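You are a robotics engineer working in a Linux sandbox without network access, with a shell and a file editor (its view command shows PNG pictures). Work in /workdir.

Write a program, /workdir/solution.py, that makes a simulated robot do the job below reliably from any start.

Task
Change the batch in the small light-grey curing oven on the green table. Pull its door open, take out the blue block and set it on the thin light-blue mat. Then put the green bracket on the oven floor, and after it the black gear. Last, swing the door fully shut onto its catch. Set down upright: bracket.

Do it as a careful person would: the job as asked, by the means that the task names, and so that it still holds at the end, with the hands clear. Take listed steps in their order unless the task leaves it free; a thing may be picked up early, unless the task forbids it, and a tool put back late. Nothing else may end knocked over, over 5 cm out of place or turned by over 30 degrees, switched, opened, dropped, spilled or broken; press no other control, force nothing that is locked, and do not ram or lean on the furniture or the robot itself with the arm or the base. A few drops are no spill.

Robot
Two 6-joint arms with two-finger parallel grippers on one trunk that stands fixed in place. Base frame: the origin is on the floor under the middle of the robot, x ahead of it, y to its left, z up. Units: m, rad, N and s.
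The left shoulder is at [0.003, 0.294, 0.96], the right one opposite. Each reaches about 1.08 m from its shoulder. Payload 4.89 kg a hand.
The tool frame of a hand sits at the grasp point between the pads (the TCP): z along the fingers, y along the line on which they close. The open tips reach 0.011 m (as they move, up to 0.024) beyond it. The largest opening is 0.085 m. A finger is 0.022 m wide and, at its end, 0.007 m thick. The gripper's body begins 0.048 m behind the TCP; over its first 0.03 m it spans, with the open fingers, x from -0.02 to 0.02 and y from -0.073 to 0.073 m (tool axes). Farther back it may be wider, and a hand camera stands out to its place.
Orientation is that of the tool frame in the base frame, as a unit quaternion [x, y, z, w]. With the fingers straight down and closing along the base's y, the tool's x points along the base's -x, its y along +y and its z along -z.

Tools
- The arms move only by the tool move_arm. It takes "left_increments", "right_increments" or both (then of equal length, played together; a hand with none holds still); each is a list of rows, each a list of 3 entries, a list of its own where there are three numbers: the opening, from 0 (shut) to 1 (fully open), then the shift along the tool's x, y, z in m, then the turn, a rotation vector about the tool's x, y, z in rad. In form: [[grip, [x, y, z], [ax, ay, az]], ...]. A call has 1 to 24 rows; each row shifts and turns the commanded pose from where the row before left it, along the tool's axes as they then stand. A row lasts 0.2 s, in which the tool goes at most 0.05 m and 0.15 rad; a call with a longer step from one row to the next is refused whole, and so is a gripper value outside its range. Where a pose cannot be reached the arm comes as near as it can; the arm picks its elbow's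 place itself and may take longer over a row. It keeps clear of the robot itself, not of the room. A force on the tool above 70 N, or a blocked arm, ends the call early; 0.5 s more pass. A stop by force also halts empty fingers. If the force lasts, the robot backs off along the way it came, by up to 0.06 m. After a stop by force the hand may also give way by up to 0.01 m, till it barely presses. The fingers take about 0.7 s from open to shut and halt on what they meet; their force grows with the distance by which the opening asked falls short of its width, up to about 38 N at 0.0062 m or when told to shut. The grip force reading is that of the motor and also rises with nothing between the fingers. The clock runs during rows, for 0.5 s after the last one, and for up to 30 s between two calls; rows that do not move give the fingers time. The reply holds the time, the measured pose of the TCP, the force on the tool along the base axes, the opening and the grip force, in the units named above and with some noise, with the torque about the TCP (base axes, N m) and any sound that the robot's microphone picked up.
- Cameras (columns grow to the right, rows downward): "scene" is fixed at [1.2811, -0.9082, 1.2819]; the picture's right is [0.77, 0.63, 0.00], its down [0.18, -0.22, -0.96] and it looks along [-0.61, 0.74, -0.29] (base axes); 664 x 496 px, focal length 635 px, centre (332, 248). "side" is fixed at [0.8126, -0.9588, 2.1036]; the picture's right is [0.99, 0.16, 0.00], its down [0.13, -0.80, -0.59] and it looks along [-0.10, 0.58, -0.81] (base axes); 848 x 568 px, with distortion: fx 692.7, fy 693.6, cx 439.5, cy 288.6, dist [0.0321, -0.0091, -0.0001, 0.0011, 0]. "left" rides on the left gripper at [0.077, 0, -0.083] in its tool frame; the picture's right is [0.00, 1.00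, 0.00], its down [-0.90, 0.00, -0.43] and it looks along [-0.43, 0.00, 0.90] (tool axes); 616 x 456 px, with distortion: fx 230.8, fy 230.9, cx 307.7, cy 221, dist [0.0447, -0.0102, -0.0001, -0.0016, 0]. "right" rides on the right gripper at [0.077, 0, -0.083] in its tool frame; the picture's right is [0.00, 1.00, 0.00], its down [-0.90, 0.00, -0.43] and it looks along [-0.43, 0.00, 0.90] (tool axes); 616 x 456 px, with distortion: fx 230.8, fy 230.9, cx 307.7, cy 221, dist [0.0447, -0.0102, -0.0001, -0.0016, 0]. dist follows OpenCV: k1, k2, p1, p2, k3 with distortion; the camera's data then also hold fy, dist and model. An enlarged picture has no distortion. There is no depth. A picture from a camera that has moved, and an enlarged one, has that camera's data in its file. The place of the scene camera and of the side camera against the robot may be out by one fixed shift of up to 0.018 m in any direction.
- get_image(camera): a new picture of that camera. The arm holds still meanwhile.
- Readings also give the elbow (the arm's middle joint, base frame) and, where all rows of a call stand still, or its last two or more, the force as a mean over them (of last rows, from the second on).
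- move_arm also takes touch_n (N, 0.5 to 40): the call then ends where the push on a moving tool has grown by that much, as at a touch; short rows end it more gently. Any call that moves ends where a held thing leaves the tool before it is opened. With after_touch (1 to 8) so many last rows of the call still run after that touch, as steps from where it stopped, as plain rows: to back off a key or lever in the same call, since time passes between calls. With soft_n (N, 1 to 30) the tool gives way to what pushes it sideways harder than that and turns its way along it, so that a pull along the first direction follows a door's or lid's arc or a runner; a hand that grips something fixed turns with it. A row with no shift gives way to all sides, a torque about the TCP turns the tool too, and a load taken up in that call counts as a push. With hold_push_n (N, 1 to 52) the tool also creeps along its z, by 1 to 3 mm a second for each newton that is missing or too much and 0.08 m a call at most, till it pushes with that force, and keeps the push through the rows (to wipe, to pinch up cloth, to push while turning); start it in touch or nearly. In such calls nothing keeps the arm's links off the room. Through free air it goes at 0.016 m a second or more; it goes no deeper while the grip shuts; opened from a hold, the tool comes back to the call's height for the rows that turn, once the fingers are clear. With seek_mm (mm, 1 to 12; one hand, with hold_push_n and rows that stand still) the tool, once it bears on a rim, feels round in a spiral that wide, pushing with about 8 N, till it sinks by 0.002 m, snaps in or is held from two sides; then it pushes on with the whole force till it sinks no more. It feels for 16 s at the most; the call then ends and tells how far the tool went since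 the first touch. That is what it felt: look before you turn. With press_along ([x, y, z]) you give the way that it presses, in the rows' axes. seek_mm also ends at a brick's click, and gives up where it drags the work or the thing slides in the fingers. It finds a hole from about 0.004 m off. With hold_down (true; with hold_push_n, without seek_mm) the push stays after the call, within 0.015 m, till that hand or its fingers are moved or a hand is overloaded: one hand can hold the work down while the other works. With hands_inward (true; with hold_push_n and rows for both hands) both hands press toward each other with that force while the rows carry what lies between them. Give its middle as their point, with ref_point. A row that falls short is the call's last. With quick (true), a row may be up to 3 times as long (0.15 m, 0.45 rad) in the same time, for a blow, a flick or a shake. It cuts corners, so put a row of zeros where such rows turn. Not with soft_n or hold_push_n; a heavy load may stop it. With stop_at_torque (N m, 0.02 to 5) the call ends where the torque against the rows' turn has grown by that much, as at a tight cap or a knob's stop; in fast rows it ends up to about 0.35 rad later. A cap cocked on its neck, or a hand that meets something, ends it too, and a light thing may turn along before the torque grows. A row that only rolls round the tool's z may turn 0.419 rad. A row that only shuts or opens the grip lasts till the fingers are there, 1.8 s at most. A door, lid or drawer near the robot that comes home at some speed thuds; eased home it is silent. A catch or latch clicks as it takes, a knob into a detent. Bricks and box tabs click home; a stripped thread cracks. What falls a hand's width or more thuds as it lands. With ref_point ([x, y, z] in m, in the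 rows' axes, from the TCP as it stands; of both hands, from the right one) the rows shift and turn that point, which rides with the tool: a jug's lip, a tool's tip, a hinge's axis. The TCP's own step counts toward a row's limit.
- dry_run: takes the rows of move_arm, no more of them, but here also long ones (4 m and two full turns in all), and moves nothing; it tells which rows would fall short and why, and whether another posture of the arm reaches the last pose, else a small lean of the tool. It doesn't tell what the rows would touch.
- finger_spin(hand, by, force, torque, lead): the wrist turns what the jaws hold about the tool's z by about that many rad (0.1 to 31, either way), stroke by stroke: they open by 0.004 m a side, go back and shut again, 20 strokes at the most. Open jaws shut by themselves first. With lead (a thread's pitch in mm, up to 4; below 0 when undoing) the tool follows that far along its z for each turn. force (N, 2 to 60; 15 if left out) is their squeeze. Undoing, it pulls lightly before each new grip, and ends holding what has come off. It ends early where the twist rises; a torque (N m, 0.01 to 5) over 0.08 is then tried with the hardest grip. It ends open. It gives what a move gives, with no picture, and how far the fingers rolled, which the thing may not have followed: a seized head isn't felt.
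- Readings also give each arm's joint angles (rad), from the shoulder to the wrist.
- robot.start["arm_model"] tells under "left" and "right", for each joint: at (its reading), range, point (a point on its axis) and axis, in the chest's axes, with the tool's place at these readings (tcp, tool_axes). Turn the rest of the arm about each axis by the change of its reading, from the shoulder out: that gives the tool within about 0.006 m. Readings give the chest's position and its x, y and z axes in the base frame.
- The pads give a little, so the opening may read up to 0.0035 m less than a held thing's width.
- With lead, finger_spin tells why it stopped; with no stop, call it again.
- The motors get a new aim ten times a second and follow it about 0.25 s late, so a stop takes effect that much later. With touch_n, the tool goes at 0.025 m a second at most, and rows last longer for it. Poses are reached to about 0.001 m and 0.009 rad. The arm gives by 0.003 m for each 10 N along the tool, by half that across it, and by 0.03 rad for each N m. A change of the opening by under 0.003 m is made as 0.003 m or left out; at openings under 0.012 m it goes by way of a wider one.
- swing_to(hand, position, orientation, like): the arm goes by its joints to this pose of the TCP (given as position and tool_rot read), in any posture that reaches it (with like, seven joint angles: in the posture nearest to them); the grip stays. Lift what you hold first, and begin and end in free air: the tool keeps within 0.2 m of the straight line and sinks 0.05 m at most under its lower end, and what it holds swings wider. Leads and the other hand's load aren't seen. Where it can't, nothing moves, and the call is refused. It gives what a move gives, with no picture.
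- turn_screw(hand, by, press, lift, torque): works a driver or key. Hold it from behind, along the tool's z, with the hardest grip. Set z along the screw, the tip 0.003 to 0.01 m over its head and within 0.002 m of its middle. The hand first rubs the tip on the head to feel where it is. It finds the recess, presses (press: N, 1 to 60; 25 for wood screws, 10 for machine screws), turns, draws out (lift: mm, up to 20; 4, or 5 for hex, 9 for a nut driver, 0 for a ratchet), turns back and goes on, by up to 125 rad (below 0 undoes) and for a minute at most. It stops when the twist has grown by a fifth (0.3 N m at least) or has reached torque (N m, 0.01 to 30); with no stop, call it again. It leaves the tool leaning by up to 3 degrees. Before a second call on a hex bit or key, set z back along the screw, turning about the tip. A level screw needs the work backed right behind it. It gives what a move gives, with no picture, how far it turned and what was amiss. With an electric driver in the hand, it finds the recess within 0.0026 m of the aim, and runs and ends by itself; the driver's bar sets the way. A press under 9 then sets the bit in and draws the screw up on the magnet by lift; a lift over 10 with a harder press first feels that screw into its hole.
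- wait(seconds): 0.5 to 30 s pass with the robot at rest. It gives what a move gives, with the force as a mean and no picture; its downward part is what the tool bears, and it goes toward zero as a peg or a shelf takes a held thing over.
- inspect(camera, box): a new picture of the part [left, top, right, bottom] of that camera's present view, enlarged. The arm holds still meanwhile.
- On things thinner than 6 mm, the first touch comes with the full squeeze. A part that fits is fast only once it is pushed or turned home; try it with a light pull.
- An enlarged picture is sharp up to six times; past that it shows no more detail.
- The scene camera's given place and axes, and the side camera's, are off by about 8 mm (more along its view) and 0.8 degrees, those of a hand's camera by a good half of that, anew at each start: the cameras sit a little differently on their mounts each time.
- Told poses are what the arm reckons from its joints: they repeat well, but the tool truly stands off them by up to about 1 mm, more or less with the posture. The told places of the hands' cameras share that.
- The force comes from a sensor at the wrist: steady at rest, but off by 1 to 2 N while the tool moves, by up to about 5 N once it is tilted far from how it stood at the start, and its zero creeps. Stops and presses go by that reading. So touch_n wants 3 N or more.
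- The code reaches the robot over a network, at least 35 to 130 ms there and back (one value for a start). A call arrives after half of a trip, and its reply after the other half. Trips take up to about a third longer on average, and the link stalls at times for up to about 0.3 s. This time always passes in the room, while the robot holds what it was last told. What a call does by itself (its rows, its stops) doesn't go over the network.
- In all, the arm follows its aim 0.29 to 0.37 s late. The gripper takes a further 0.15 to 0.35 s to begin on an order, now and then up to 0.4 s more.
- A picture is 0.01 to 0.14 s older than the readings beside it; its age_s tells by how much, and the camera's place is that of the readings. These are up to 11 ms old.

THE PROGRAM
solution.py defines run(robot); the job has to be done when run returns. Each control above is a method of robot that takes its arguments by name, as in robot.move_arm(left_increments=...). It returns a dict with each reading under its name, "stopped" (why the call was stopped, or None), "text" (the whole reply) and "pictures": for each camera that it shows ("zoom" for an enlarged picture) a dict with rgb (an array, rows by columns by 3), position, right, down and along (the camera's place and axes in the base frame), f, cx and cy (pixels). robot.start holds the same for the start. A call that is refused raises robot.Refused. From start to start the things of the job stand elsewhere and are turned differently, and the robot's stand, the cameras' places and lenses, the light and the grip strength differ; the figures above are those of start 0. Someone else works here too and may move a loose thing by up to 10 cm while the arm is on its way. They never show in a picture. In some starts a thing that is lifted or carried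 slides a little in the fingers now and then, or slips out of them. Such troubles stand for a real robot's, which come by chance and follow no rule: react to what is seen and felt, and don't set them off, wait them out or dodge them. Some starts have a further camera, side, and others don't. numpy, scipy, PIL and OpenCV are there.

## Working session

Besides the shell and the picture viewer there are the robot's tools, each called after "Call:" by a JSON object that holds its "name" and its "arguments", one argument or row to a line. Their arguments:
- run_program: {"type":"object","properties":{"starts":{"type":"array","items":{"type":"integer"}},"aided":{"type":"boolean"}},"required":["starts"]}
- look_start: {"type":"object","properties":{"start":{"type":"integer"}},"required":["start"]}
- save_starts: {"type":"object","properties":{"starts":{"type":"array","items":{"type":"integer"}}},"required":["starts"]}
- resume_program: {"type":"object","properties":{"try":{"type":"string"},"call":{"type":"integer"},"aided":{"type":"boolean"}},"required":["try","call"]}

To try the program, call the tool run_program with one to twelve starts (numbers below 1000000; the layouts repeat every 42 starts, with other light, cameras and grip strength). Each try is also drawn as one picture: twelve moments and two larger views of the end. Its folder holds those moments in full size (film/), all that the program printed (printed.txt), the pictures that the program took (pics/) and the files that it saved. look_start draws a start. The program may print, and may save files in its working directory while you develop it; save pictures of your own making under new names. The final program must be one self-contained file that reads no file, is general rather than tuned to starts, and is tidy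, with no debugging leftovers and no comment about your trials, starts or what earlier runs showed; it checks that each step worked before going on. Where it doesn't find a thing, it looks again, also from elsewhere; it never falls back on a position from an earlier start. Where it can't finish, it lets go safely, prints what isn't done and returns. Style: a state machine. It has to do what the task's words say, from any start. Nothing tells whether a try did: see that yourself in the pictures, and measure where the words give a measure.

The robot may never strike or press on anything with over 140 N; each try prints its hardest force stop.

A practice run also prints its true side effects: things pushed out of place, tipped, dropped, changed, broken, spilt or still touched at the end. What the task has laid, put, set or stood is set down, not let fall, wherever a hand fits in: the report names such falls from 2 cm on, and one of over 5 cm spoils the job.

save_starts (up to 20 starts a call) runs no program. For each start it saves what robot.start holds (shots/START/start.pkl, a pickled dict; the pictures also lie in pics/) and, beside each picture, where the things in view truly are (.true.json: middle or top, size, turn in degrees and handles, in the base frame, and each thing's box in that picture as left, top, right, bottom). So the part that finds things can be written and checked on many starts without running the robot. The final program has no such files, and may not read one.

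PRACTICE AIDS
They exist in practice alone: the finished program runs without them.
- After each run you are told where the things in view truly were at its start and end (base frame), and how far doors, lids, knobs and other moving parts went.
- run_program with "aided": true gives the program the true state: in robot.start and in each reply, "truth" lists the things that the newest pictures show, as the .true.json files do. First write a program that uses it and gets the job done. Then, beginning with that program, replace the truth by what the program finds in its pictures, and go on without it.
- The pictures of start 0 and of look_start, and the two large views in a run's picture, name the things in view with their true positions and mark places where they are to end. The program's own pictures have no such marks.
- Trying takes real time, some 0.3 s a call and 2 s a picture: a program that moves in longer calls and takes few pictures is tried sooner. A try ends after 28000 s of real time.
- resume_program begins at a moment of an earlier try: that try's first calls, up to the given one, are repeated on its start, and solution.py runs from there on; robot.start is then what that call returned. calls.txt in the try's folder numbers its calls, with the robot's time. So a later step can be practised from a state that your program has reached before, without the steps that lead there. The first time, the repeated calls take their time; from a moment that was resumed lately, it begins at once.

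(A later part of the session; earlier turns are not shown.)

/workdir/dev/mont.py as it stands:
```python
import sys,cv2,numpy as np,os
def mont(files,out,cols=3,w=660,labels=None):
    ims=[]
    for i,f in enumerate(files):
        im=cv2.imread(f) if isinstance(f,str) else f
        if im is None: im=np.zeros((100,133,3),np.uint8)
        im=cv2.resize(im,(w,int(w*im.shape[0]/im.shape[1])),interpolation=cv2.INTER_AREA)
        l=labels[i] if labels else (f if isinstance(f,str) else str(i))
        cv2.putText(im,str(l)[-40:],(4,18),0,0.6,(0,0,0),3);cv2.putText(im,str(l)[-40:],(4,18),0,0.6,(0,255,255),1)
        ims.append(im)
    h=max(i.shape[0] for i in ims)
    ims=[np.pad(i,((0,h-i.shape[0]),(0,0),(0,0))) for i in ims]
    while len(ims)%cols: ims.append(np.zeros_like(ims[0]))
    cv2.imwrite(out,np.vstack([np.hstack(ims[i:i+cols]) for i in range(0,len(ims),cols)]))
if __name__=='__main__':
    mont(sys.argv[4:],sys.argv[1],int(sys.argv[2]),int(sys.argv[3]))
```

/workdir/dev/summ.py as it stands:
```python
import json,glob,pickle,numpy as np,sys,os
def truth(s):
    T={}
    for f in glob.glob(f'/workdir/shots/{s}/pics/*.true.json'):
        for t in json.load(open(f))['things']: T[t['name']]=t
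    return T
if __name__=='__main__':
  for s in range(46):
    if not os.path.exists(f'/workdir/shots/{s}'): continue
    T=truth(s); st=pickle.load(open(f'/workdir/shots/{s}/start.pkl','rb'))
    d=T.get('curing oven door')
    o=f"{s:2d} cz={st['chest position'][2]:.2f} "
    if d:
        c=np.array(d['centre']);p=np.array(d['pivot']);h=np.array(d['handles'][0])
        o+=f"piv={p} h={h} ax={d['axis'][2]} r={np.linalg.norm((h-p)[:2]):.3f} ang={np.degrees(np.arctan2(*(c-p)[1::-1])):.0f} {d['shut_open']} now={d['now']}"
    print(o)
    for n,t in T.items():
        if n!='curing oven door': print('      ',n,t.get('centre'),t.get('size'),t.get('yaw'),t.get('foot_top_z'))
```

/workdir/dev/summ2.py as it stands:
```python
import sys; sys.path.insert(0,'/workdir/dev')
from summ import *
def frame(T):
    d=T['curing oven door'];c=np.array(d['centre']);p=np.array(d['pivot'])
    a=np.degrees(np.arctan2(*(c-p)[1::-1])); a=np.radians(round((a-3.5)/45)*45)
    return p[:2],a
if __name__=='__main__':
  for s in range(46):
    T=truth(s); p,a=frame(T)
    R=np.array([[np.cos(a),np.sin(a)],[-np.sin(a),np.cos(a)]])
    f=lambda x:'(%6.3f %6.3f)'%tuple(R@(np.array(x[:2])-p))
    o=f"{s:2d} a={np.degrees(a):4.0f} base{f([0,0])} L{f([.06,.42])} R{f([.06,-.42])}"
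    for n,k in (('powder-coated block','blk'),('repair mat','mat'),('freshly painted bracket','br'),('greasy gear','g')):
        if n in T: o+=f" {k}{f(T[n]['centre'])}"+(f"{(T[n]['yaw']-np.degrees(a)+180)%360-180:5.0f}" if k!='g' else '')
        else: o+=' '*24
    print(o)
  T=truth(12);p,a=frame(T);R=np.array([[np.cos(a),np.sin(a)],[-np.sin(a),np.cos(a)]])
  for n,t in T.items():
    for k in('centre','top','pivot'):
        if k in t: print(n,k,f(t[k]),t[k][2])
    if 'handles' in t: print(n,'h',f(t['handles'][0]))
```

View /workdir/dev/m1.png

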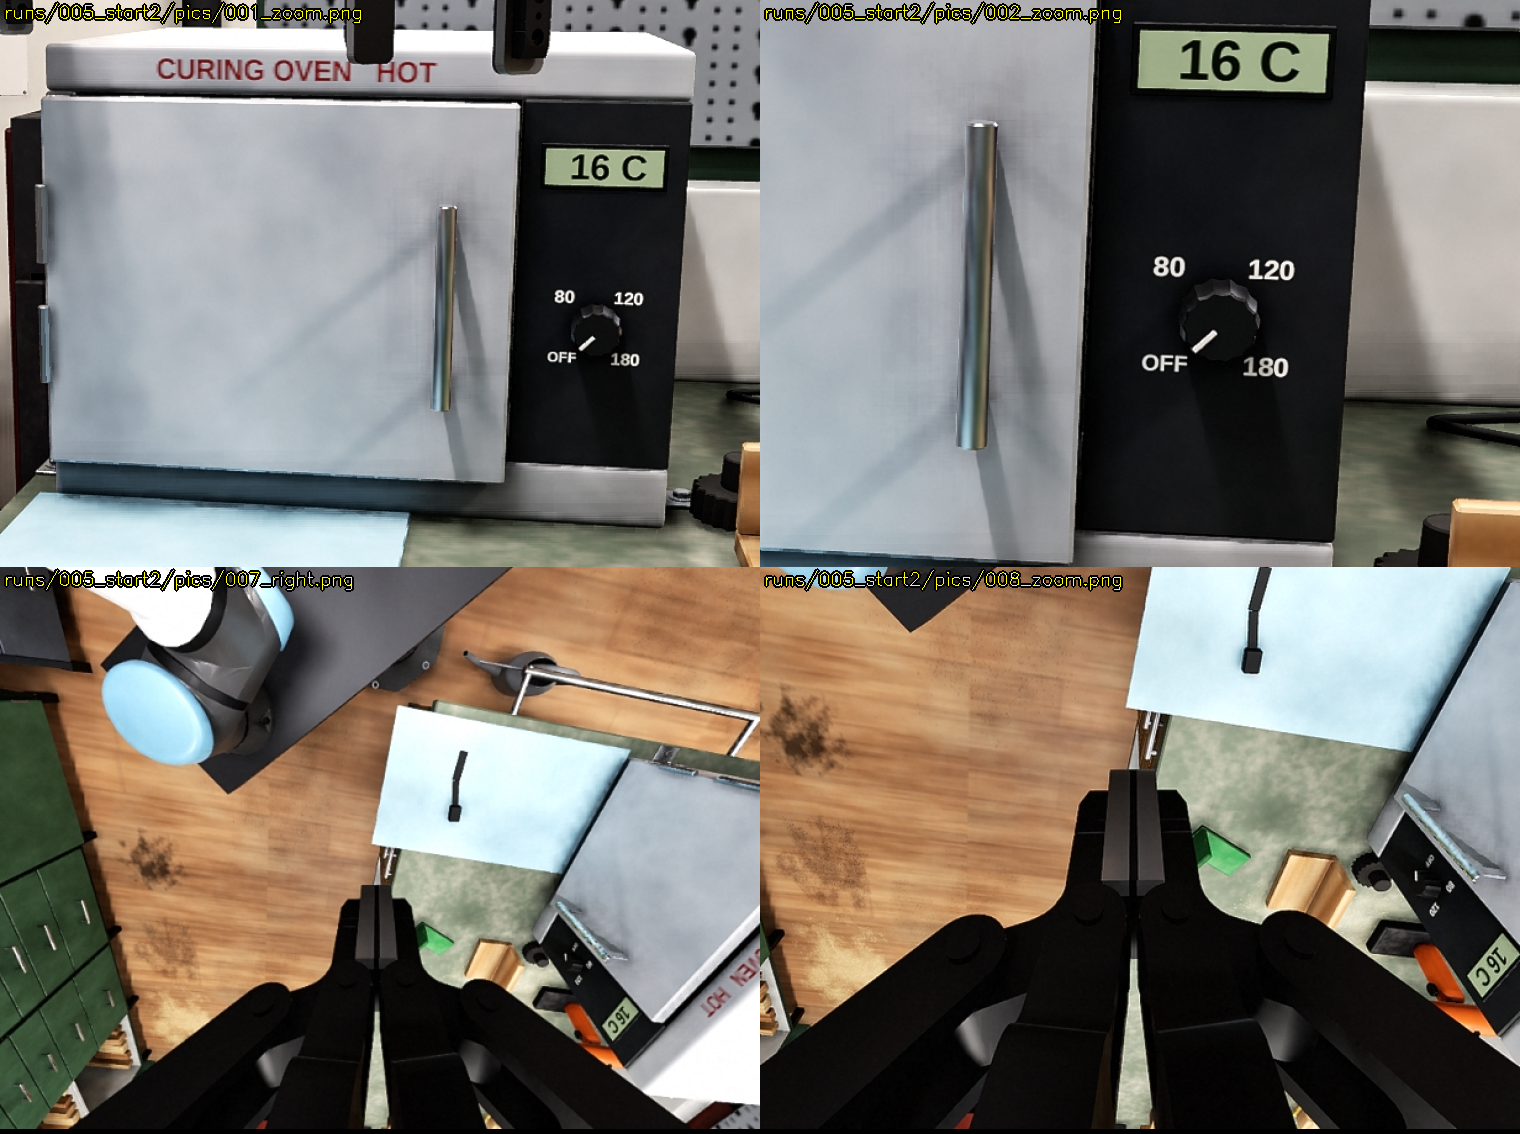

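```bash
mkdir -p /workdir/src; cd /workdir; cat > src/a_base.py <<'E'
import math

import cv2
import numpy as np
from scipy import ndimage, optimize
from scipy.spatial.transform import Rotation

rad = math.radians
UP = np.array([0.0, 0.0, 1.0])


class Trouble(Exception):
    """A step could not be carried out."""


# ---------------------------------------------------------------------------
# Poses and cameras
# ---------------------------------------------------------------------------

def pose(rot=None, pos=None):
    T = np.eye(4)
    if rot is not None:
        T[:3, :3] = rot
    if pos is not None:
        T[:3, 3] = pos
    return T


def rot_z(angle):
    c, s = math.cos(angle), math.sin(angle)
    return np.array([[c, -s, 0.0], [s, c, 0.0], [0.0, 0.0, 1.0]])


def flat_pose(x, y, z, yaw):
    return pose(rot_z(yaw), (x, y, z))


def yaw_of(T):
    return math.atan2(T[1, 0], T[0, 0])


def apply(T, points):
    return np.asarray(points, float) @ T[:3, :3].T + T[:3, 3]


def shifted(T, step):
    """The pose moved by a step given in the base frame."""
    return pose(T[:3, :3], T[:3, 3] + step)


def nudged(T, twist):
    """The pose moved by a shift and a rotation vector in its own axes."""
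    return T @ pose(Rotation.from_rotvec(twist[3:]).as_matrix(), twist[:3])


def wrap(angle):
    return (angle + np.pi) % (2 * np.pi) - np.pi


def tool_axes(heading, pitch, roll=0.0):
    """Tool axes for fingers that point along `heading`, `pitch` below level.

    With roll 0 the jaws close level and the camera is on top; with roll pi it is underneath.
    """
    ch, sh, cp, sp = math.cos(heading), math.sin(heading), math.cos(pitch), math.sin(pitch)
    level = np.array([[sp * ch, sh, cp * ch], [sp * sh, -ch, cp * sh], [cp, 0.0, -sp]])
    return level @ rot_z(roll)


def pose_gap(A, B):
    turn = Rotation.from_matrix(A[:3, :3].T @ B[:3, :3]).magnitude()
    return float(np.linalg.norm(A[:3, 3] - B[:3, 3])), float(turn)


def between(A, B, step=0.01, turn=0.05):
    """Poses on the straight way from A (left out) to B."""
    far, angle = pose_gap(A, B)
    n = max(1, math.ceil(far / step), math.ceil(angle / turn))
    vec = Rotation.from_matrix(A[:3, :3].T @ B[:3, :3]).as_rotvec()
    t = np.arange(1, n + 1)[:, None] / n
    out = np.tile(np.eye(4), (n, 1, 1))
    out[:, :3, :3] = A[:3, :3] @ Rotation.from_rotvec(t * vec).as_matrix()
    out[:, :3, 3] = A[:3, 3] + t * (B[:3, 3] - A[:3, 3])
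    return out


class View:
    """A picture with the place and lens of its camera."""

    def __init__(self, picture, camera):
        self.camera = camera
        self.rgb = np.ascontiguousarray(picture["rgb"], np.uint8)
        axes = np.column_stack([picture["right"], picture["down"], picture["along"]])
        self.told = pose(Rotation.from_matrix(axes).as_matrix(), picture["position"])
        self.T = self.told
        self.f = np.array([picture["f"], picture.get("fy", picture["f"])], float)
        self.c = np.array([picture["cx"], picture["cy"]], float) - 0.5
        self.dist = np.array(picture.get("dist", np.zeros(5)), float)
        self.size = np.array(self.rgb.shape[1::-1])

    def _distorted(self, x, y):
        k1, k2, p1, p2, k3 = self.dist
        r2 = np.minimum(x * x + y * y, 3.5)
        gain = 1 + r2 * (k1 + r2 * (k2 + r2 * k3))
        return (x * gain + 2 * p1 * x * y + p2 * (r2 + 2 * x * x),
                y * gain + p1 * (r2 + 2 * y * y) + 2 * p2 * x * y)

    def project(self, points, T=None):
        """Pixels of points in the base frame; those behind the camera land far outside."""
        T = self.T if T is None else T
        p = (np.asarray(points) - T[:3, 3]) @ T[:3, :3]
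        depth = np.maximum(p[..., 2], 1e-3)
        x, y = np.clip(p[..., 0] / depth, -9, 9), np.clip(p[..., 1] / depth, -9, 9)
        if self.dist.any():
            x, y = self._distorted(x, y)
        x = np.where(p[..., 2] > 0.01, x, 99.0)
        return np.stack([x, y], -1) * self.f + self.c

    def rays(self, pixels):
        seen = (np.asarray(pixels, float) - self.c) / self.f
        xy = seen.copy()
        for _ in range(8 if self.dist.any() else 0):
            xy += seen - np.stack(self._distorted(xy[..., 0], xy[..., 1]), -1)
        return np.concatenate([xy, np.ones_like(xy[..., :1])], -1) @ self.T[:3, :3].T

    def on_level(self, pixels, z):
        """The points at height z that the pixels show."""
        d = self.rays(pixels)
        reach = (z - self.T[2, 3]) / np.minimum(d[..., 2:], -1e-3)
        return self.T[:3, 3] + d * reach

    def inside(self, pixels, margin=0.0):
        return ((pixels >= margin) & (pixels <= self.size - 1 - margin)).all(-1)


E
cat > src/b_arm.py <<'E'
# ---------------------------------------------------------------------------
# Arm kinematics and shape
# ---------------------------------------------------------------------------

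UPPER_ARM, FOREARM, WRIST_LINK, HAND_LENGTH = 0.425, 0.392, 0.1, 0.242
SHOULDER_SIDE, ELBOW_SIDE, WRIST_SIDE = 0.138, 0.007, 0.134
MAX_OPENING = 0.085
JOINT_LOW = np.array([-2.90, -1.55, 0.20, -1.08, 0.25, -3.02])
JOINT_HIGH = np.array([2.90, 1.85, 2.75, 4.68, 2.80, 3.02])


def ball_row(a, b, radius, spacing=0.8):
    """Balls (x, y, z, r) that fill a capsule."""
    a, b = np.array(a, float), np.array(b, float)
    n = max(1, math.ceil(np.linalg.norm(b - a) / (radius * spacing)))
    return np.column_stack([np.linspace(a, b, n + 1), np.full(n + 1, radius)])


def tip_reach(opening):
    """How far the fingertips stand out beyond the TCP."""
    return math.sqrt(0.0575 ** 2 - (opening / 2 - 0.0057) ** 2) - 0.033


def finger_balls(opening):
    """The two pads and their backs in the tool frame."""
    tip, half = tip_reach(opening), opening / 2
    rows = []
    for side in (-1, 1):
        for x in (-0.0075, 0.0075):
            y = side * (half + 0.004)
            rows.append(ball_row((x, y, tip - 0.0035), (x, y, tip - 0.0335), 0.0045, 1.7))
        rows.append(ball_row((0, side * (half + 0.007), tip - 0.025), (0, side * (half + 0.012), tip - 0.05), 0.012, 1.1))
    return np.vstack(rows)


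def hand_balls(opening):
    """The gripper's linkage, body and camera in the tool frame."""
    tip, half = tip_reach(opening), opening / 2
    rows = [ball_row((0, 0, -0.095), (0, 0, -0.135), 0.042, 0.5),
            ball_row((0.086, -0.006, -0.1), (0.086, 0.006, -0.1), 0.031),
            ball_row((0.045, 0, -0.125), (0.075, 0, -0.115), 0.02)]
    for side in (-1, 1):
        knuckle = side * (0.052 + 0.22 * half)
        rows.append(np.linspace((0, side * (half + 0.019), tip - 0.052, 0.014), (0, knuckle, -0.077, 0.015), 4))
        rows.append(np.linspace((0, side * (half + 0.004), tip - 0.05, 0.019), (0, side * 0.03, -0.08, 0.025), 3))
    return np.vstack(rows)


class Arm:
    """Kinematics of one arm. The left arm is the mirror image of the right one."""

    SHOULDER = np.vstack([ball_row((0, -0.01, 0), (0, 0.155, 0), 0.064), ball_row((0, 0, -0.1), (0, 0, 0.025), 0.064)])
    UPPER = np.vstack([ball_row((0, SHOULDER_SIDE, 0.06), (0, SHOULDER_SIDE, 0.38), 0.054),
                       ball_row((0, 0.015, UPPER_ARM), (0, 0.155, UPPER_ARM), 0.064)])
    FORE = np.vstack([ball_row((0, ELBOW_SIDE, 0.07), (0, ELBOW_SIDE, 0.36), 0.043),
                      ball_row((0, -0.02, FOREARM), (0, 0.1, FOREARM), 0.044)])
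    WRIST = ball_row((-0.025, WRIST_SIDE, 0), (0.07, WRIST_SIDE, 0), 0.043, 0.6)
    FLANGE = ball_row((0, 0, -HAND_LENGTH - 0.025), (0, 0, -0.16), 0.042, 0.6)

    def __init__(self, side, start):
        self.side = side
        self.mirror = np.array([1.0, -1.0 if side == "left" else 1.0, 1.0])
        self.base = np.add(start["chest position"], start["arm_model"][side]["point"][0])

    def _mirrored(self, R):
        return R * self.mirror[:, None] * self.mirror

    @staticmethod
    def _links(q):
        """Axes and origins of shoulder, upper arm, forearm, wrist and tool, unmirrored."""
        zero = np.zeros(len(q))
        ahead = np.stack([np.cos(q[:, 0]), np.sin(q[:, 0]), zero], -1)
        across = np.stack([-ahead[:, 1], ahead[:, 0], zero], -1)

        def leaning(angle):
            c, s = np.cos(angle)[:, None], np.sin(angle)[:, None]
            return np.stack([c * ahead - s * UP, across, s * ahead + c * UP], -1)

        upper, fore, wrist = leaning(q[:, 1]), leaning(q[:, 1] + q[:, 2]), leaning(q[:, 1] + q[:, 2] - q[:, 3])
        elbow = UPPER_ARM * upper[:, :, 2]
        wrist_at = elbow + FOREARM * fore[:, :, 2]
        z = across * np.cos(q[:, 4:5]) - wrist[:, :, 2] * np.sin(q[:, 4:5])
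        x = -wrist[:, :, 0] * np.cos(q[:, 5:6]) - np.cross(z, wrist[:, :, 0]) * np.sin(q[:, 5:6])
        tcp = wrist_at + WRIST_SIDE * across + WRIST_LINK * wrist[:, :, 0] + HAND_LENGTH * z
        origin = np.zeros_like(ahead)
        return ((leaning(zero), origin), (upper, origin), (fore, elbow), (wrist, wrist_at),
                (np.stack([x, np.cross(z, x), z], -1), tcp))

    def forward(self, q):
        R, p = self._links(np.atleast_2d(q))[-1]
        T = np.tile(np.eye(4), (len(p), 1, 1))
        T[:, :3, :3], T[:, :3, 3] = self._mirrored(R), p * self.mirror + self.base
        return T if np.ndim(q) == 2 else T[0]

    def inverse(self, T):
        """Joint angles (elbow up, wrist as at the start) for tool poses, and which of them can be had."""
        T = np.asarray(T).reshape(-1, 4, 4)
        R = self._mirrored(T[:, :3, :3])
        x, z = R[:, :, 0], R[:, :, 2]
        centre = (T[:, :3, 3] - self.base) * self.mirror - HAND_LENGTH * z
        radius = np.maximum(np.hypot(centre[:, 0], centre[:, 1]), WRIST_SIDE)
        q0 = wrap(np.arctan2(centre[:, 1], centre[:, 0]) - np.arcsin(WRIST_SIDE / radius))
        ahead = np.stack([np.cos(q0), np.sin(q0), 0 * q0], -1)
        q4 = np.arccos(np.clip(z[:, 1] * ahead[:, 0] - z[:, 0] * ahead[:, 1], -1, 1))
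        lean = np.arctan2(-(z * ahead).sum(-1), -z[:, 2])
        link = np.cos(lean)[:, None] * ahead - np.sin(lean)[:, None] * UP
        q5 = np.arctan2(-(x * np.cross(z, link)).sum(-1), -(x * link).sum(-1))
        wrist = centre - WRIST_LINK * link
        out, up = (wrist * ahead).sum(-1), wrist[:, 2]
        q2 = np.arccos(np.clip((out ** 2 + up ** 2 - UPPER_ARM ** 2 - FOREARM ** 2) / (2 * UPPER_ARM * FOREARM), -1, 1))
        q1 = np.arctan2(out, up) - np.arctan2(FOREARM * np.sin(q2), UPPER_ARM + FOREARM * np.cos(q2))
        q3 = wrap(q1 + q2 - lean - 1.8) + 1.8
        q = np.stack([q0, q1, q2, q3, q4, q5], -1)
        return q, self.allowed(q)

    @staticmethod
    def allowed(q):
        """Within the joints' ranges, and with the wrist well off the shoulder's axis."""
        out = (UPPER_ARM * np.sin(q[:, 1]) + FOREARM * np.sin(q[:, 1] + q[:, 2])
               + WRIST_LINK * np.cos(q[:, 1] + q[:, 2] - q[:, 3]))
        return (q >= JOINT_LOW).all(-1) & (q <= JOINT_HIGH).all(-1) & (out > 0.1)

    def balls(self, q, tool):
        """For each link, the middles (posture, ball, 3) and the radii of its balls; `tool` rides with the hand."""
        parts = (self.SHOULDER, self.UPPER, self.FORE, self.WRIST, np.vstack([self.FLANGE, tool]) * [*self.mirror, 1])
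        return [((part[:, :3] @ R.transpose(0, 2, 1) + p[:, None]) * self.mirror + self.base, part[:, 3])
                for (R, p), part in zip(self._links(np.atleast_2d(q)), parts)]


E
cat > dev/lib.py <<'E'
import sys,glob,pickle,json,os,importlib
sys.path.insert(0,'/workdir/dev')
src=''.join(open(f).read() for f in sorted(glob.glob('/workdir/src/*.py')))
open('/workdir/dev/_all.py','w').write(src)
from _all import *
import _all as S
from summ import truth
from summ2 import frame
from mont import mont
def start(s): return pickle.load(open(f'/workdir/shots/{s}/start.pkl','rb'))
def oven_true(s):
    p,a=frame(truth(s)); return flat_pose(p[0],p[1],0,a)
def load_view(png,cam=None):
    d=json.load(open(png[:-4]+'.json')); d['rgb']=cv2.imread(png)[:,:,::-1]
    return View(d,cam or png[:-4].split('_')[-1])
def joints(st,side): return np.delete(np.array(st[side+'_joint angles']),2)
def canvas(v,k=2): return cv2.resize(v.rgb[:,:,::-1],None,fx=k,fy=k,interpolation=cv2.INTER_CUBIC)
def dline(im,v,a,b,col=(0,0,255),k=2):
    p=v.project(np.linspace(a,b,20)); p=p[v.inside(p,-300)]
    if len(p)>1: cv2.polylines(im,[np.round(((p+.5)*k-.5)*16).astype(np.int32)],False,col,1,cv2.LINE_AA,4)
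def dbox(im,v,T,lo,hi,col=(0,0,255),k=2):
    import itertools
    C=np.array(list(itertools.product(*zip(lo,hi))));W=apply(T,C)
    for i in range(8):
        for j in range(i):
            if bin(i^j).count('1')==1: dline(im,v,W[i],W[j],col,k)
def dballs(im,v,C,r,col=(0,255,0),k=2):
    p=v.project(C); d=(C-v.T[:3,3])@v.T[:3,2]
    m=np.zeros(im.shape[:2],np.uint8)
    for a,b,c in zip(p,r,d):
        if c>0.05 and v.inside(a,-200): cv2.circle(m,tuple(np.round((a+.5)*k-.5).astype(int).tolist()),int(round(b*v.f[0]/c*k)),255,-1)
    cs,_=cv2.findContours(m,cv2.RETR_LIST,cv2.CHAIN_APPROX_NONE); cv2.drawContours(im,cs,-1,col,1)
E
cat > dev/t1.py <<'E'
from lib import *
for s in (0,2,7):
  st=start(s)
  for side in('left','right'):
    a=Arm(side,st);q=joints(st,side);T=a.forward(q)
    Tt=pose(Rotation.from_quat(st[side+'_tool_rot']).as_matrix(),st[side+'_position'])
    print(pose_gap(T,Tt),a.inverse(T)[0]-q)
ims=[]
for s,c in((17,'side'),(5,'side'),(12,'scene'),(8,'scene')):
    st=start(s);v=View(st['pictures'][c],c);im=canvas(v)
    for side in('left','right'):
        a=Arm(side,st)
        for C,r in a.balls(joints(st,side),np.vstack([hand_balls(.085),finger_balls(.085)])): dballs(im,v,C[0],r)
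    O=oven_true(s)
    dbox(im,v,O,(0.002,-0.001,.93),(.302,.019,1.168))
    dbox(im,v,O,(-0.002,0.02,.9),(.40,.34,1.2))
    dbox(im,v,np.eye(4),(-.1,-.52,.75),(.16,.52,.8),(255,0,0))
    dline(im,v,(-0.05,0,.8),(-0.05,0,1.7),(255,0,255))
    ims.append(im)
mont(ims,'dev/m1.png',2,1000)
E
python3 dev/t1.py
```

```text
(0.0007819162275090319, 0.0013955761332266133) [[ 1.66533454e-16  4.16333634e-16 -6.66133815e-16  0.00000000e+00
   0.00000000e+00  1.66533454e-16]]
(0.0007130164545252218, 0.001020530632083107) [[ 2.22044605e-16  5.55111512e-17 -2.22044605e-16 -2.22044605e-16
   0.00000000e+00  1.66533454e-16]]
(0.0006878544082616699, 0.0009853981710092423) [[-1.11022302e-16 -2.08166817e-16  0.00000000e+00 -2.22044605e-16
   0.00000000e+00 -1.11022302e-16]]
(0.0005172775940279925, 0.00020367320510333275) [[-1.13624388e-16 -1.38777878e-16  0.00000000e+00 -2.22044605e-16
   0.00000000e+00 -1.13624388e-16]]
(0.0003125477038407724, 0.0015500810317906756) [[-2.22044605e-16  9.71445147e-17  0.00000000e+00  2.22044605e-16
   0.00000000e+00 -4.44089210e-16]]
(0.0006889360133855682, 0.0022452332642557563) [[1.11022302e-16 1.11022302e-16 2.22044605e-16 4.44089210e-16
  0.00000000e+00 1.11022302e-16]]
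```

View /workdir/dev/m1.png

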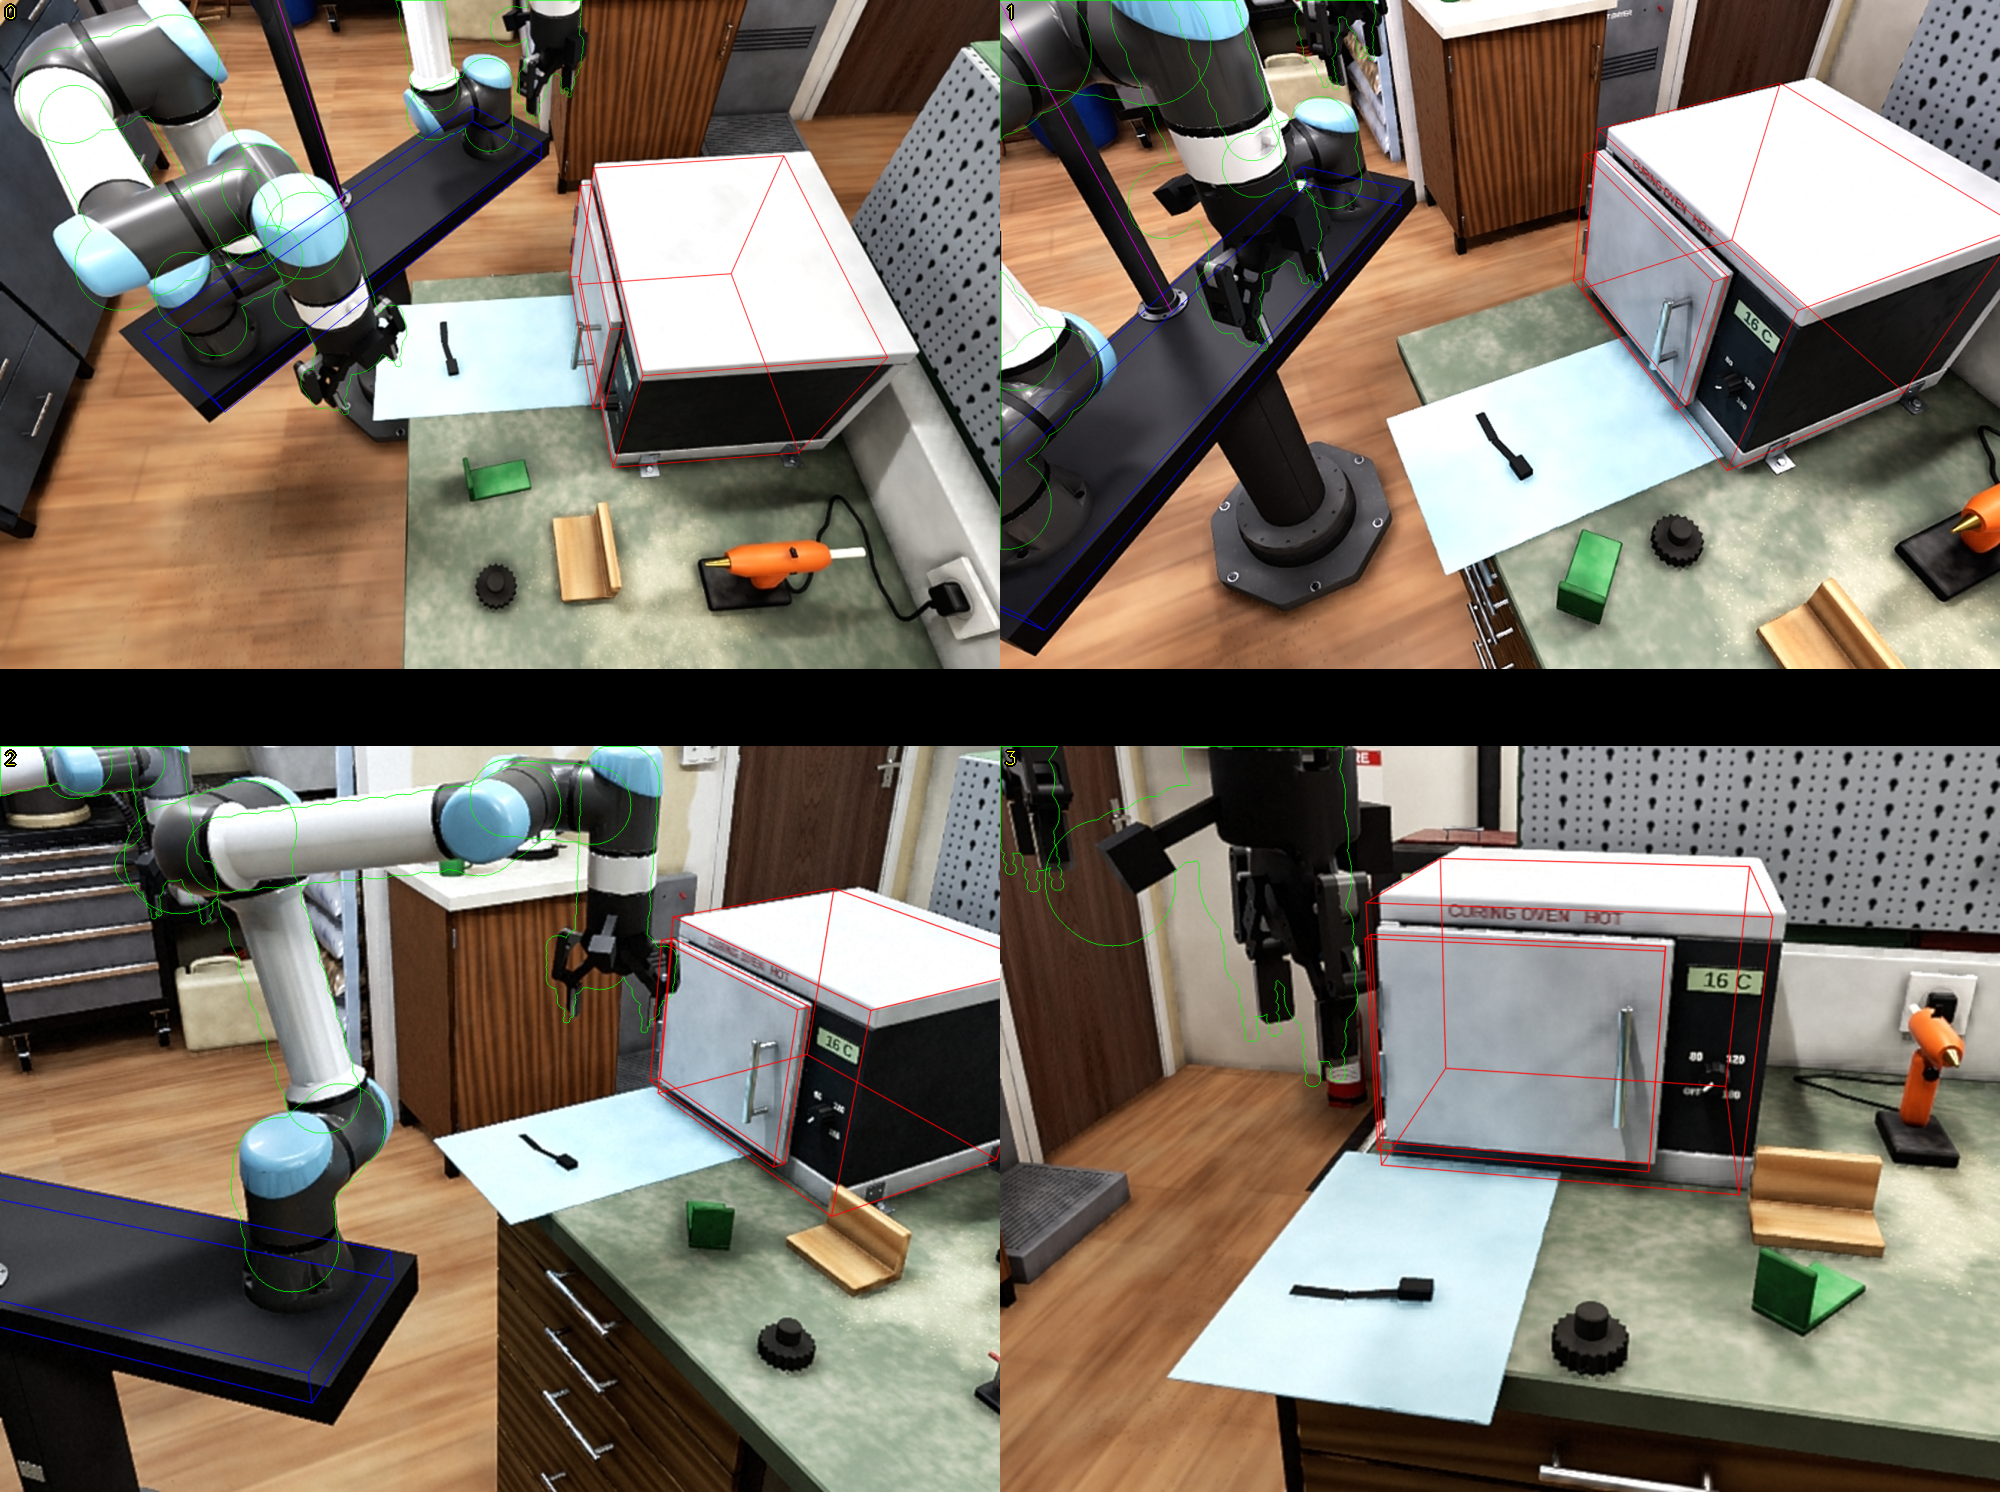

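```bash
cd /workdir; python3 - <<'E'
s=open('src/b_arm.py').read()
s=s.replace("""            ball_row((0.086, -0.006, -0.1), (0.086, 0.006, -0.1), 0.031),
            ball_row((0.045, 0, -0.125), (0.075, 0, -0.115), 0.02)]""","""            [(0.08, 0, -0.09, 0.026), (0.056, 0, -0.104, 0.016)]]""")
s=s.replace("ball_row((0, -0.02, FOREARM), (0, 0.1, FOREARM), 0.044)","ball_row((0, -0.03, FOREARM), (0, 0.1, FOREARM), 0.045)")
s=s.replace("ball_row((-0.025, WRIST_SIDE, 0), (0.07, WRIST_SIDE, 0), 0.043, 0.6)","ball_row((-0.028, WRIST_SIDE, 0), (0.07, WRIST_SIDE, 0), 0.044, 0.6)")
s=s.replace("-HAND_LENGTH - 0.025), (0, 0, -0.16), 0.042, 0.6)","-HAND_LENGTH - 0.028), (0, 0, -0.16), 0.043, 0.6)")
open('src/b_arm.py','w').write(s)
E
cat > src/c_world.py <<'E'
# ---------------------------------------------------------------------------
# The things of the job. The oven's frame has its origin on the floor under the hinge,
# x along the shut door toward the handle and y into the oven.
# ---------------------------------------------------------------------------

TABLE_Z, MAT_Z, FLOOR_Z = 0.900, 0.903, 0.940
OVEN_LO, OVEN_HI = np.array([0.0, 0.02, TABLE_Z]), np.array([0.40, 0.38, 1.205])
CAVITY_LO, CAVITY_HI = np.array([0.02, 0.02, FLOOR_Z]), np.array([0.29, 0.33, 1.16])
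DOOR_LO, DOOR_HI = np.array([0.0, 0.0, 0.93]), np.array([0.303, 0.018, 1.168])
HANDLE = np.array([0.257, -0.032, 1.049])
HANDLE_RADIUS, HANDLE_HALF = 0.006, 0.063
DIAL = ((0.33, -0.005, 1.01), (0.37, 0.02, 1.05))
BENCH = ((-0.08, -0.335, 0.0), (2.4, 0.6, TABLE_Z))
BACK_WALL = ((-0.3, 0.39, 0.0), (2.4, 0.9, 2.2))
ROBOT_BODY = [((-0.13, -0.56, 0.74), (0.17, 0.56, 0.80)), ((-0.085, -0.03, 0.8), (-0.02, 0.03, 1.75)),
              ((-0.12, -0.09, 1.62), (0.08, 0.09, 1.85))]


def oven_walls():
    (x0, y0, z0), (x1, y1, z1) = OVEN_LO, OVEN_HI
    (a0, _, c0), (a1, b1, c1) = CAVITY_LO, CAVITY_HI
    return [((x0, y0, z0), (x1, y1, c0)), ((x0, y0, c1), (x1, y1, z1)), ((x0, y0, z0), (a0, y1, z1)),
            ((a1, y0, z0), (x1, y1, z1)), ((x0, b1, z0), (x1, y1, z1))]


def door_pose(oven, angle):
    return oven @ pose(rot_z(-angle))


def door_boxes(with_handle=True):
    boxes = [(DOOR_LO, DOOR_HI)]
    if with_handle:
        boxes.append((HANDLE - (HANDLE_RADIUS, HANDLE_RADIUS, HANDLE_HALF), HANDLE + (HANDLE_RADIUS, 0.032, HANDLE_HALF)))
    return boxes


class Boxes:
    """Boxes, given by two corners, that stand square to one frame."""

    def __init__(self, T, corners):
        corners = np.array(corners, np.float32).reshape(-1, 2, 3)
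        self.rot, self.pos = T[:3, :3].astype(np.float32), T[:3, 3].astype(np.float32)
        self.middle, self.half = corners.mean(1), (corners[:, 1] - corners[:, 0]) / 2

    def distance(self, points):
        p = np.moveaxis((points.astype(np.float32) - self.pos) @ self.rot, -1, 0).copy()
        nearest = np.full(p.shape[1:], 9.0, np.float32)
        for middle, half in zip(self.middle, self.half):
            out = [np.maximum(np.abs(p[k] - middle[k]) - half[k], 0) for k in range(3)]
            np.minimum(nearest, out[0] * out[0] + out[1] * out[1] + out[2] * out[2], out=nearest)
        return np.sqrt(nearest)


class Balls:
    """An obstacle made of balls."""

    def __init__(self, middles, radii):
        self.middles, self.radii = middles.astype(np.float32), radii.astype(np.float32)

    def distance(self, points):
        p = points.astype(np.float32)
        square = (p * p).sum(-1)[..., None] - 2 * p @ self.middles.T + (self.middles ** 2).sum(-1)
        return (np.sqrt(np.maximum(square, 0)) - self.radii).min(-1)


def gap_between(a, b):
    """For each posture, the least gap between two sets of balls."""
    (A, ra), (B, rb) = a, b
    square = (A * A).sum(-1)[:, :, None] - 2 * A @ B.transpose(0, 2, 1) + (B * B).sum(-1)[:, None]
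    return (np.sqrt(np.maximum(square, 0)) - ra[:, None] - rb).min((1, 2))


class Space:
    """Tells how clear of its surroundings an arm is, and finds ways through them."""

    def __init__(self, arm, obstacles, opening, load=None):
        self.arm, self.obstacles = arm, obstacles
        self.hand = hand_balls(opening)
        self.tips = finger_balls(opening) if load is None else np.vstack([finger_balls(opening), load])

    def gaps(self, q):
        """Least gaps of the arm, of the hand, and of the fingers with their load, for each posture."""
        shoulder, upper, fore, wrist, tool = self.arm.balls(q, np.vstack([self.hand, self.tips]))
        middles = np.concatenate([part[0] for part in (upper, fore, wrist, tool)], 1)
        radii = np.concatenate([part[1] for part in (upper, fore, wrist, tool)])
        gap = np.min([obstacle.distance(middles) for obstacle in self.obstacles], 0) - radii
        tips, hand = len(self.tips), len(self.tips) + len(self.hand)
        outer = (tool[0][:, -hand::2], tool[1][-hand::2])
        trunk = (np.concatenate([shoulder[0], upper[0][:, ::2]], 1), np.concatenate([shoulder[1], upper[1][::2]]))
        ends = (np.concatenate([wrist[0], tool[0][:, :-tips:2], fore[0][:, -4:]], 1),
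                np.concatenate([wrist[1], tool[1][:-tips:2], fore[1][-4:]]))
        own = np.minimum(gap_between(ends, trunk), gap_between(outer, fore)) - 0.005
        return np.column_stack([np.minimum(gap[:, :-hand].min(1), own), gap[:, -hand:-tips].min(1), gap[:, -tips:].min(1)])

    def along(self, poses):
        """Postures along a row of poses and their gaps; None where the arm can't follow it."""
        q, ok = self.arm.inverse(poses)
        if not ok.all() or (len(q) > 1 and np.abs(np.diff(q, axis=0)).max() > 0.8):
            return None
        return q, self.gaps(q)

    def route(self, start, goal, margin=0.03, rounds=1500):
        """Corners of a free way through joint space, or None."""
        weight = np.array([0.7, 0.7, 0.5, 0.3, 0.3, 0.1])
        ends = np.array([start, goal])
        end_gap = self.gaps(ends) - 0.003
        rng = np.random.default_rng(0)

        def length(a, b):
            return np.linalg.norm((a - b) * weight, axis=-1)

        def free_part(a, b):
            q = np.linspace(a, b, 2 + int(length(a, b) / 0.015))[1:]
            away = length(q[:, None], ends)
            need = np.minimum(margin, (end_gap + 0.12 * away[:, :, None]).min(1))
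            good = (self.arm.allowed(q) | (away[:, 0] < 0.05)) & (self.gaps(q) >= need).all(1)
            return q[:np.argmin(np.append(good, False))], good.all()

        def branch(tree, k):
            nodes, parents = tree
            return [] if k < 0 else branch(tree, parents[k]) + [nodes[k]]

        def grow(tree, aim, limit):
            nodes, parents = tree
            k = int(np.argmin(length(np.array(nodes), aim)))
            part = min(1.0, limit / max(length(nodes[k], aim), 1e-9))
            q, whole = free_part(nodes[k], nodes[k] + part * (aim - nodes[k]))
            if len(q) == 0:
                return None, False
            nodes.append(q[-1] if whole else q[len(q) // 2])
            parents.append(k)
            return nodes[-1], whole and part == 1.0

        if free_part(start, goal)[1]:
            return ends
        trees = [([start], [-1]), ([goal], [-1])]
        low, high = np.maximum(ends.min(0) - 1.0, JOINT_LOW), np.minimum(ends.max(0) + 1.0, JOINT_HIGH)
        for k in range(rounds):
            new, _ = grow(trees[k % 2], rng.uniform(low, high), 0.25)
            if new is not None and grow(trees[1 - k % 2], new, 9.0)[1]:
                way = branch(trees[0], len(trees[0][0]) - 1) + branch(trees[1], len(trees[1][0]) - 1)[-2::-1]
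                break
        else:
            return None
        for _ in range(80):
            if len(way) < 3:
                break
            i, j = np.sort(rng.choice(len(way) - 1, 2, replace=False))
            a, b = (way[k] + rng.random() * (way[k + 1] - way[k]) for k in (i, j))
            if free_part(a, b)[1]:
                way = way[:i + 1] + [a, b] + way[j + 1:]
        return np.array(way)


E
cat > src/d_motion.py <<'E'
# ---------------------------------------------------------------------------
# Moving a hand
# ---------------------------------------------------------------------------

class Hand:
    """One arm with its gripper and camera; turns poses into the rows of move_arm."""

    def __init__(self, robot, side):
        self.robot, self.side = robot, side
        self.arm = Arm(side, robot.start)
        self.reading = robot.start
        self.aim = self.measured()
        self.opening = MAX_OPENING

    def read(self, name):
        return np.array(self.reading[f"{self.side}_{name}"], float)

    def measured(self):
        return pose(Rotation.from_quat(self.read("tool_rot")).as_matrix(), self.read("position"))

    def joints(self):
        return np.delete(self.read("joint angles"), 2)

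    def width(self):
        return float(self.read("grip_width"))

    def force(self):
        return self.read("mean force" if f"{self.side}_mean force" in self.reading else "ft_force")

    def follow(self, poses, opening=None, **options):
        """Goes through the poses, one a row. Returns why it was stopped, or None."""
        if opening is not None:
            self.opening = opening
        grip = float(np.clip(self.opening / MAX_OPENING, 0, 1))
        for first in range(0, len(poses), 24):
            rows = []
            for T in poses[first:first + 24]:
                step = np.linalg.inv(self.aim) @ T
                rows.append([grip, step[:3, 3].tolist(), Rotation.from_matrix(step[:3, :3]).as_rotvec().tolist()])
                self.aim = T
            self.reading = self.robot.move_arm(**{f"{self.side}_increments": rows}, **options)
            debug_move(self, len(rows), options)  # DBG
            if self.reading["stopped"]:
                self.aim = self.measured()
                return self.reading["stopped"]
        return None

    def line(self, goal, step=0.03, **options):
        return self.follow(between(self.aim, goal, step, 0.12), **options)

    def travel(self, way, step=0.045, **options):
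        """Follows the corners of a way through joint space."""
        fine = np.vstack([np.linspace(a, b, 2 + int(np.abs(b - a).max() / 0.01))[1:] for a, b in zip(way, way[1:])])
        path = self.arm.forward(fine)
        turns = Rotation.from_matrix(path[:-1, :3, :3].transpose(0, 2, 1) @ path[1:, :3, :3]).magnitude()
        shifts = np.linalg.norm(np.diff(path[:, :3, 3], axis=0), axis=1)
        cost = np.max([turns / 0.125, shifts / step, np.abs(np.diff(fine, axis=0)).max(1, initial=0) / 0.2], 0)
        progress = np.append(0, np.cumsum(cost))
        marks = np.linspace(0, progress[-1], math.ceil(progress[-1]) + 1)[1:]
        q = np.column_stack([np.interp(marks, progress, column) for column in fine.T])
        poses, last = [], self.aim
        for T in self.arm.forward(np.vstack([q[:-1], way[-1:]])):
            poses.extend(between(last, T, 0.049, 0.145))
            last = T
        return self.follow(poses, **options)

    def grip(self, opening):
        return self.follow([self.aim], opening)

    def rest(self, seconds=0.5):
        self.reading = self.robot.wait(seconds=seconds)


E
cat > dev/dbg.py <<'E'
import time as _time
def debug_move(hand, n, options):
    r = hand.reading
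    g = pose_gap(hand.aim, hand.measured())
    snd = [l for l in r["text"].split("\n") if not l.startswith(("left", "right", "chest", "clock"))]
    print(f"  [{hand.robot._n}] t={r['clock']:.1f} {hand.side[0]} n={n} {options or ''} off={g[0]*1000:.1f}mm/{g[1]:.3f} F={hand.force().round(1)} w={hand.width():.4f} gf={hand.read('grasp_force')} {r['stopped'] or ''} {snd or ''}")


def truth_of(reply, name):
    for t in reply.get("truth", []):
        if t["name"] == name:
            return t


def true_oven(start):
    d = truth_of(start, "curing oven door")
    c, p = np.array(d["centre"]), np.array(d["pivot"])
    a = math.degrees(math.atan2(c[1] - p[1], c[0] - p[0])) + d["now"]
    return flat_pose(p[0], p[1], 0, rad(round((a - 3.5) / 45) * 45))


E
cat > dev/exp1.py <<'E'
def run(robot):
    O = true_oven(robot.start)
    yaw = yaw_of(O)
    h, o = Hand(robot, "right"), Hand(robot, "left")
    def obstacles(me, other, angle, handle=True):
        parts = other.arm.balls(other.joints(), hand_balls(0.085))
        return [Boxes(O, oven_walls() + [DIAL, BENCH, BACK_WALL]), Boxes(door_pose(O, angle), door_boxes(handle)), Boxes(np.eye(4), ROBOT_BODY),
                Balls(np.vstack([p[0][0] for p in parts]), np.concatenate([p[1] for p in parts]))]
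    def go(hand, other, q, angle):
        t = _time.time()
        w = Space(hand.arm, obstacles(hand, other, angle), 0.085).route(hand.arm.inverse(hand.aim)[0][0], q)
        print("route", None if w is None else len(w), _time.time() - t)
        hand.travel(w)
    def look(u, v, z, hd, pitch, roll, angle):
        for d in (0, 10, -10, 20, -20):
            T = O @ pose(tool_axes(rad(hd + d), rad(pitch), rad(roll)), (u, v, z))
            r = Space(h.arm, obstacles(h, o, angle), 0.085).along(T[None])
            if r is not None and r[1].min() > 0.01:
                go(h, o, r[0][0], angle)
                h.rest()
                rr = robot.get_image(camera="right")
                rr = robot.inspect(camera="right", box=[130, 20, 486, 284])
                print("look", robot._n, u, v, z, hd + d, r[1].round(3), r[0].round(2))
                return
        print("no look", u, v, z)
    go(o, h, np.array([-0.7, -0.55, 1.6, 1.05, 1.57, 0.0]), 0)
    look(0.2, -0.2, 1.3, 90, 65, 180, 0)
    look(0.45, -0.15, 1.12, 130, 50, 180, 0)
    def hp(a, rel):
        return door_pose(O, a) @ pose(tool_axes(rad(90 + rel), rad(45), math.pi), HANDLE)
    back = np.array([0, 0, -1.0, 0, 0, 0])
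    g = nudged(hp(0, -10), back * 0.008)
    pre = nudged(g, back * 0.07)
    go(h, o, h.arm.inverse(pre)[0][0], 0)
    h.grip(0.05)
    robot.inspect(camera="right", box=[130, 20, 486, 284])
    h.line(g, 0.02, touch_n=10)
    h.grip(0)
    h.rest(); print(h.force())
    robot.get_image(camera="right"); robot.get_image(camera="scene")
    arc = [nudged(hp(rad(a), -10 + 0.4 * a), back * 0.008) for a in list(np.arange(0.5, 5, 0.5)) + list(np.arange(5, 101, 5))]
    print(Space(h.arm, obstacles(h, o, rad(100), False), 0.012).along(np.array(arc))[0].round(2)[::4])
    for part in (arc[:2], arc[2:5], arc[5:9], arc[9:16], arc[16:23], arc[23:]):
        h.follow(part)
        print(truth_of(robot.get_image(camera="scene"), "curing oven door"))
    h.grip(0.05)
    h.line(nudged(h.aim, back * 0.07))
    h.grip(0.085)
    A = rad(100)
    look(0.16, -0.1, 1.05, 90, 20, 0, A)
    look(0.12, -0.15, 1.03, 70, 12, 0, A)
    look(0.26, -0.1, 1.08, 115, 25, 0, A)
    look(0.16, -0.2, 1.2, 90, 40, 0, A)
    robot.get_image(camera="scene")
    robot.inspect(camera="scene", box=[220, 100, 540, 330])
E
cat > dev/build.sh <<'E'
#!/bin/bash
# build.sh [exp file] : dev build
cd /workdir
if [ -n "$1" ]; then cat $(ls src/*.py) dev/dbg.py $1 > solution.py; else cat src/*.py dev/dbg.py > solution.py; fi
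python3 -m py_compile solution.py
E
chmod +x dev/build.sh; dev/build.sh dev/exp1.py
```

```text
(no output)
```

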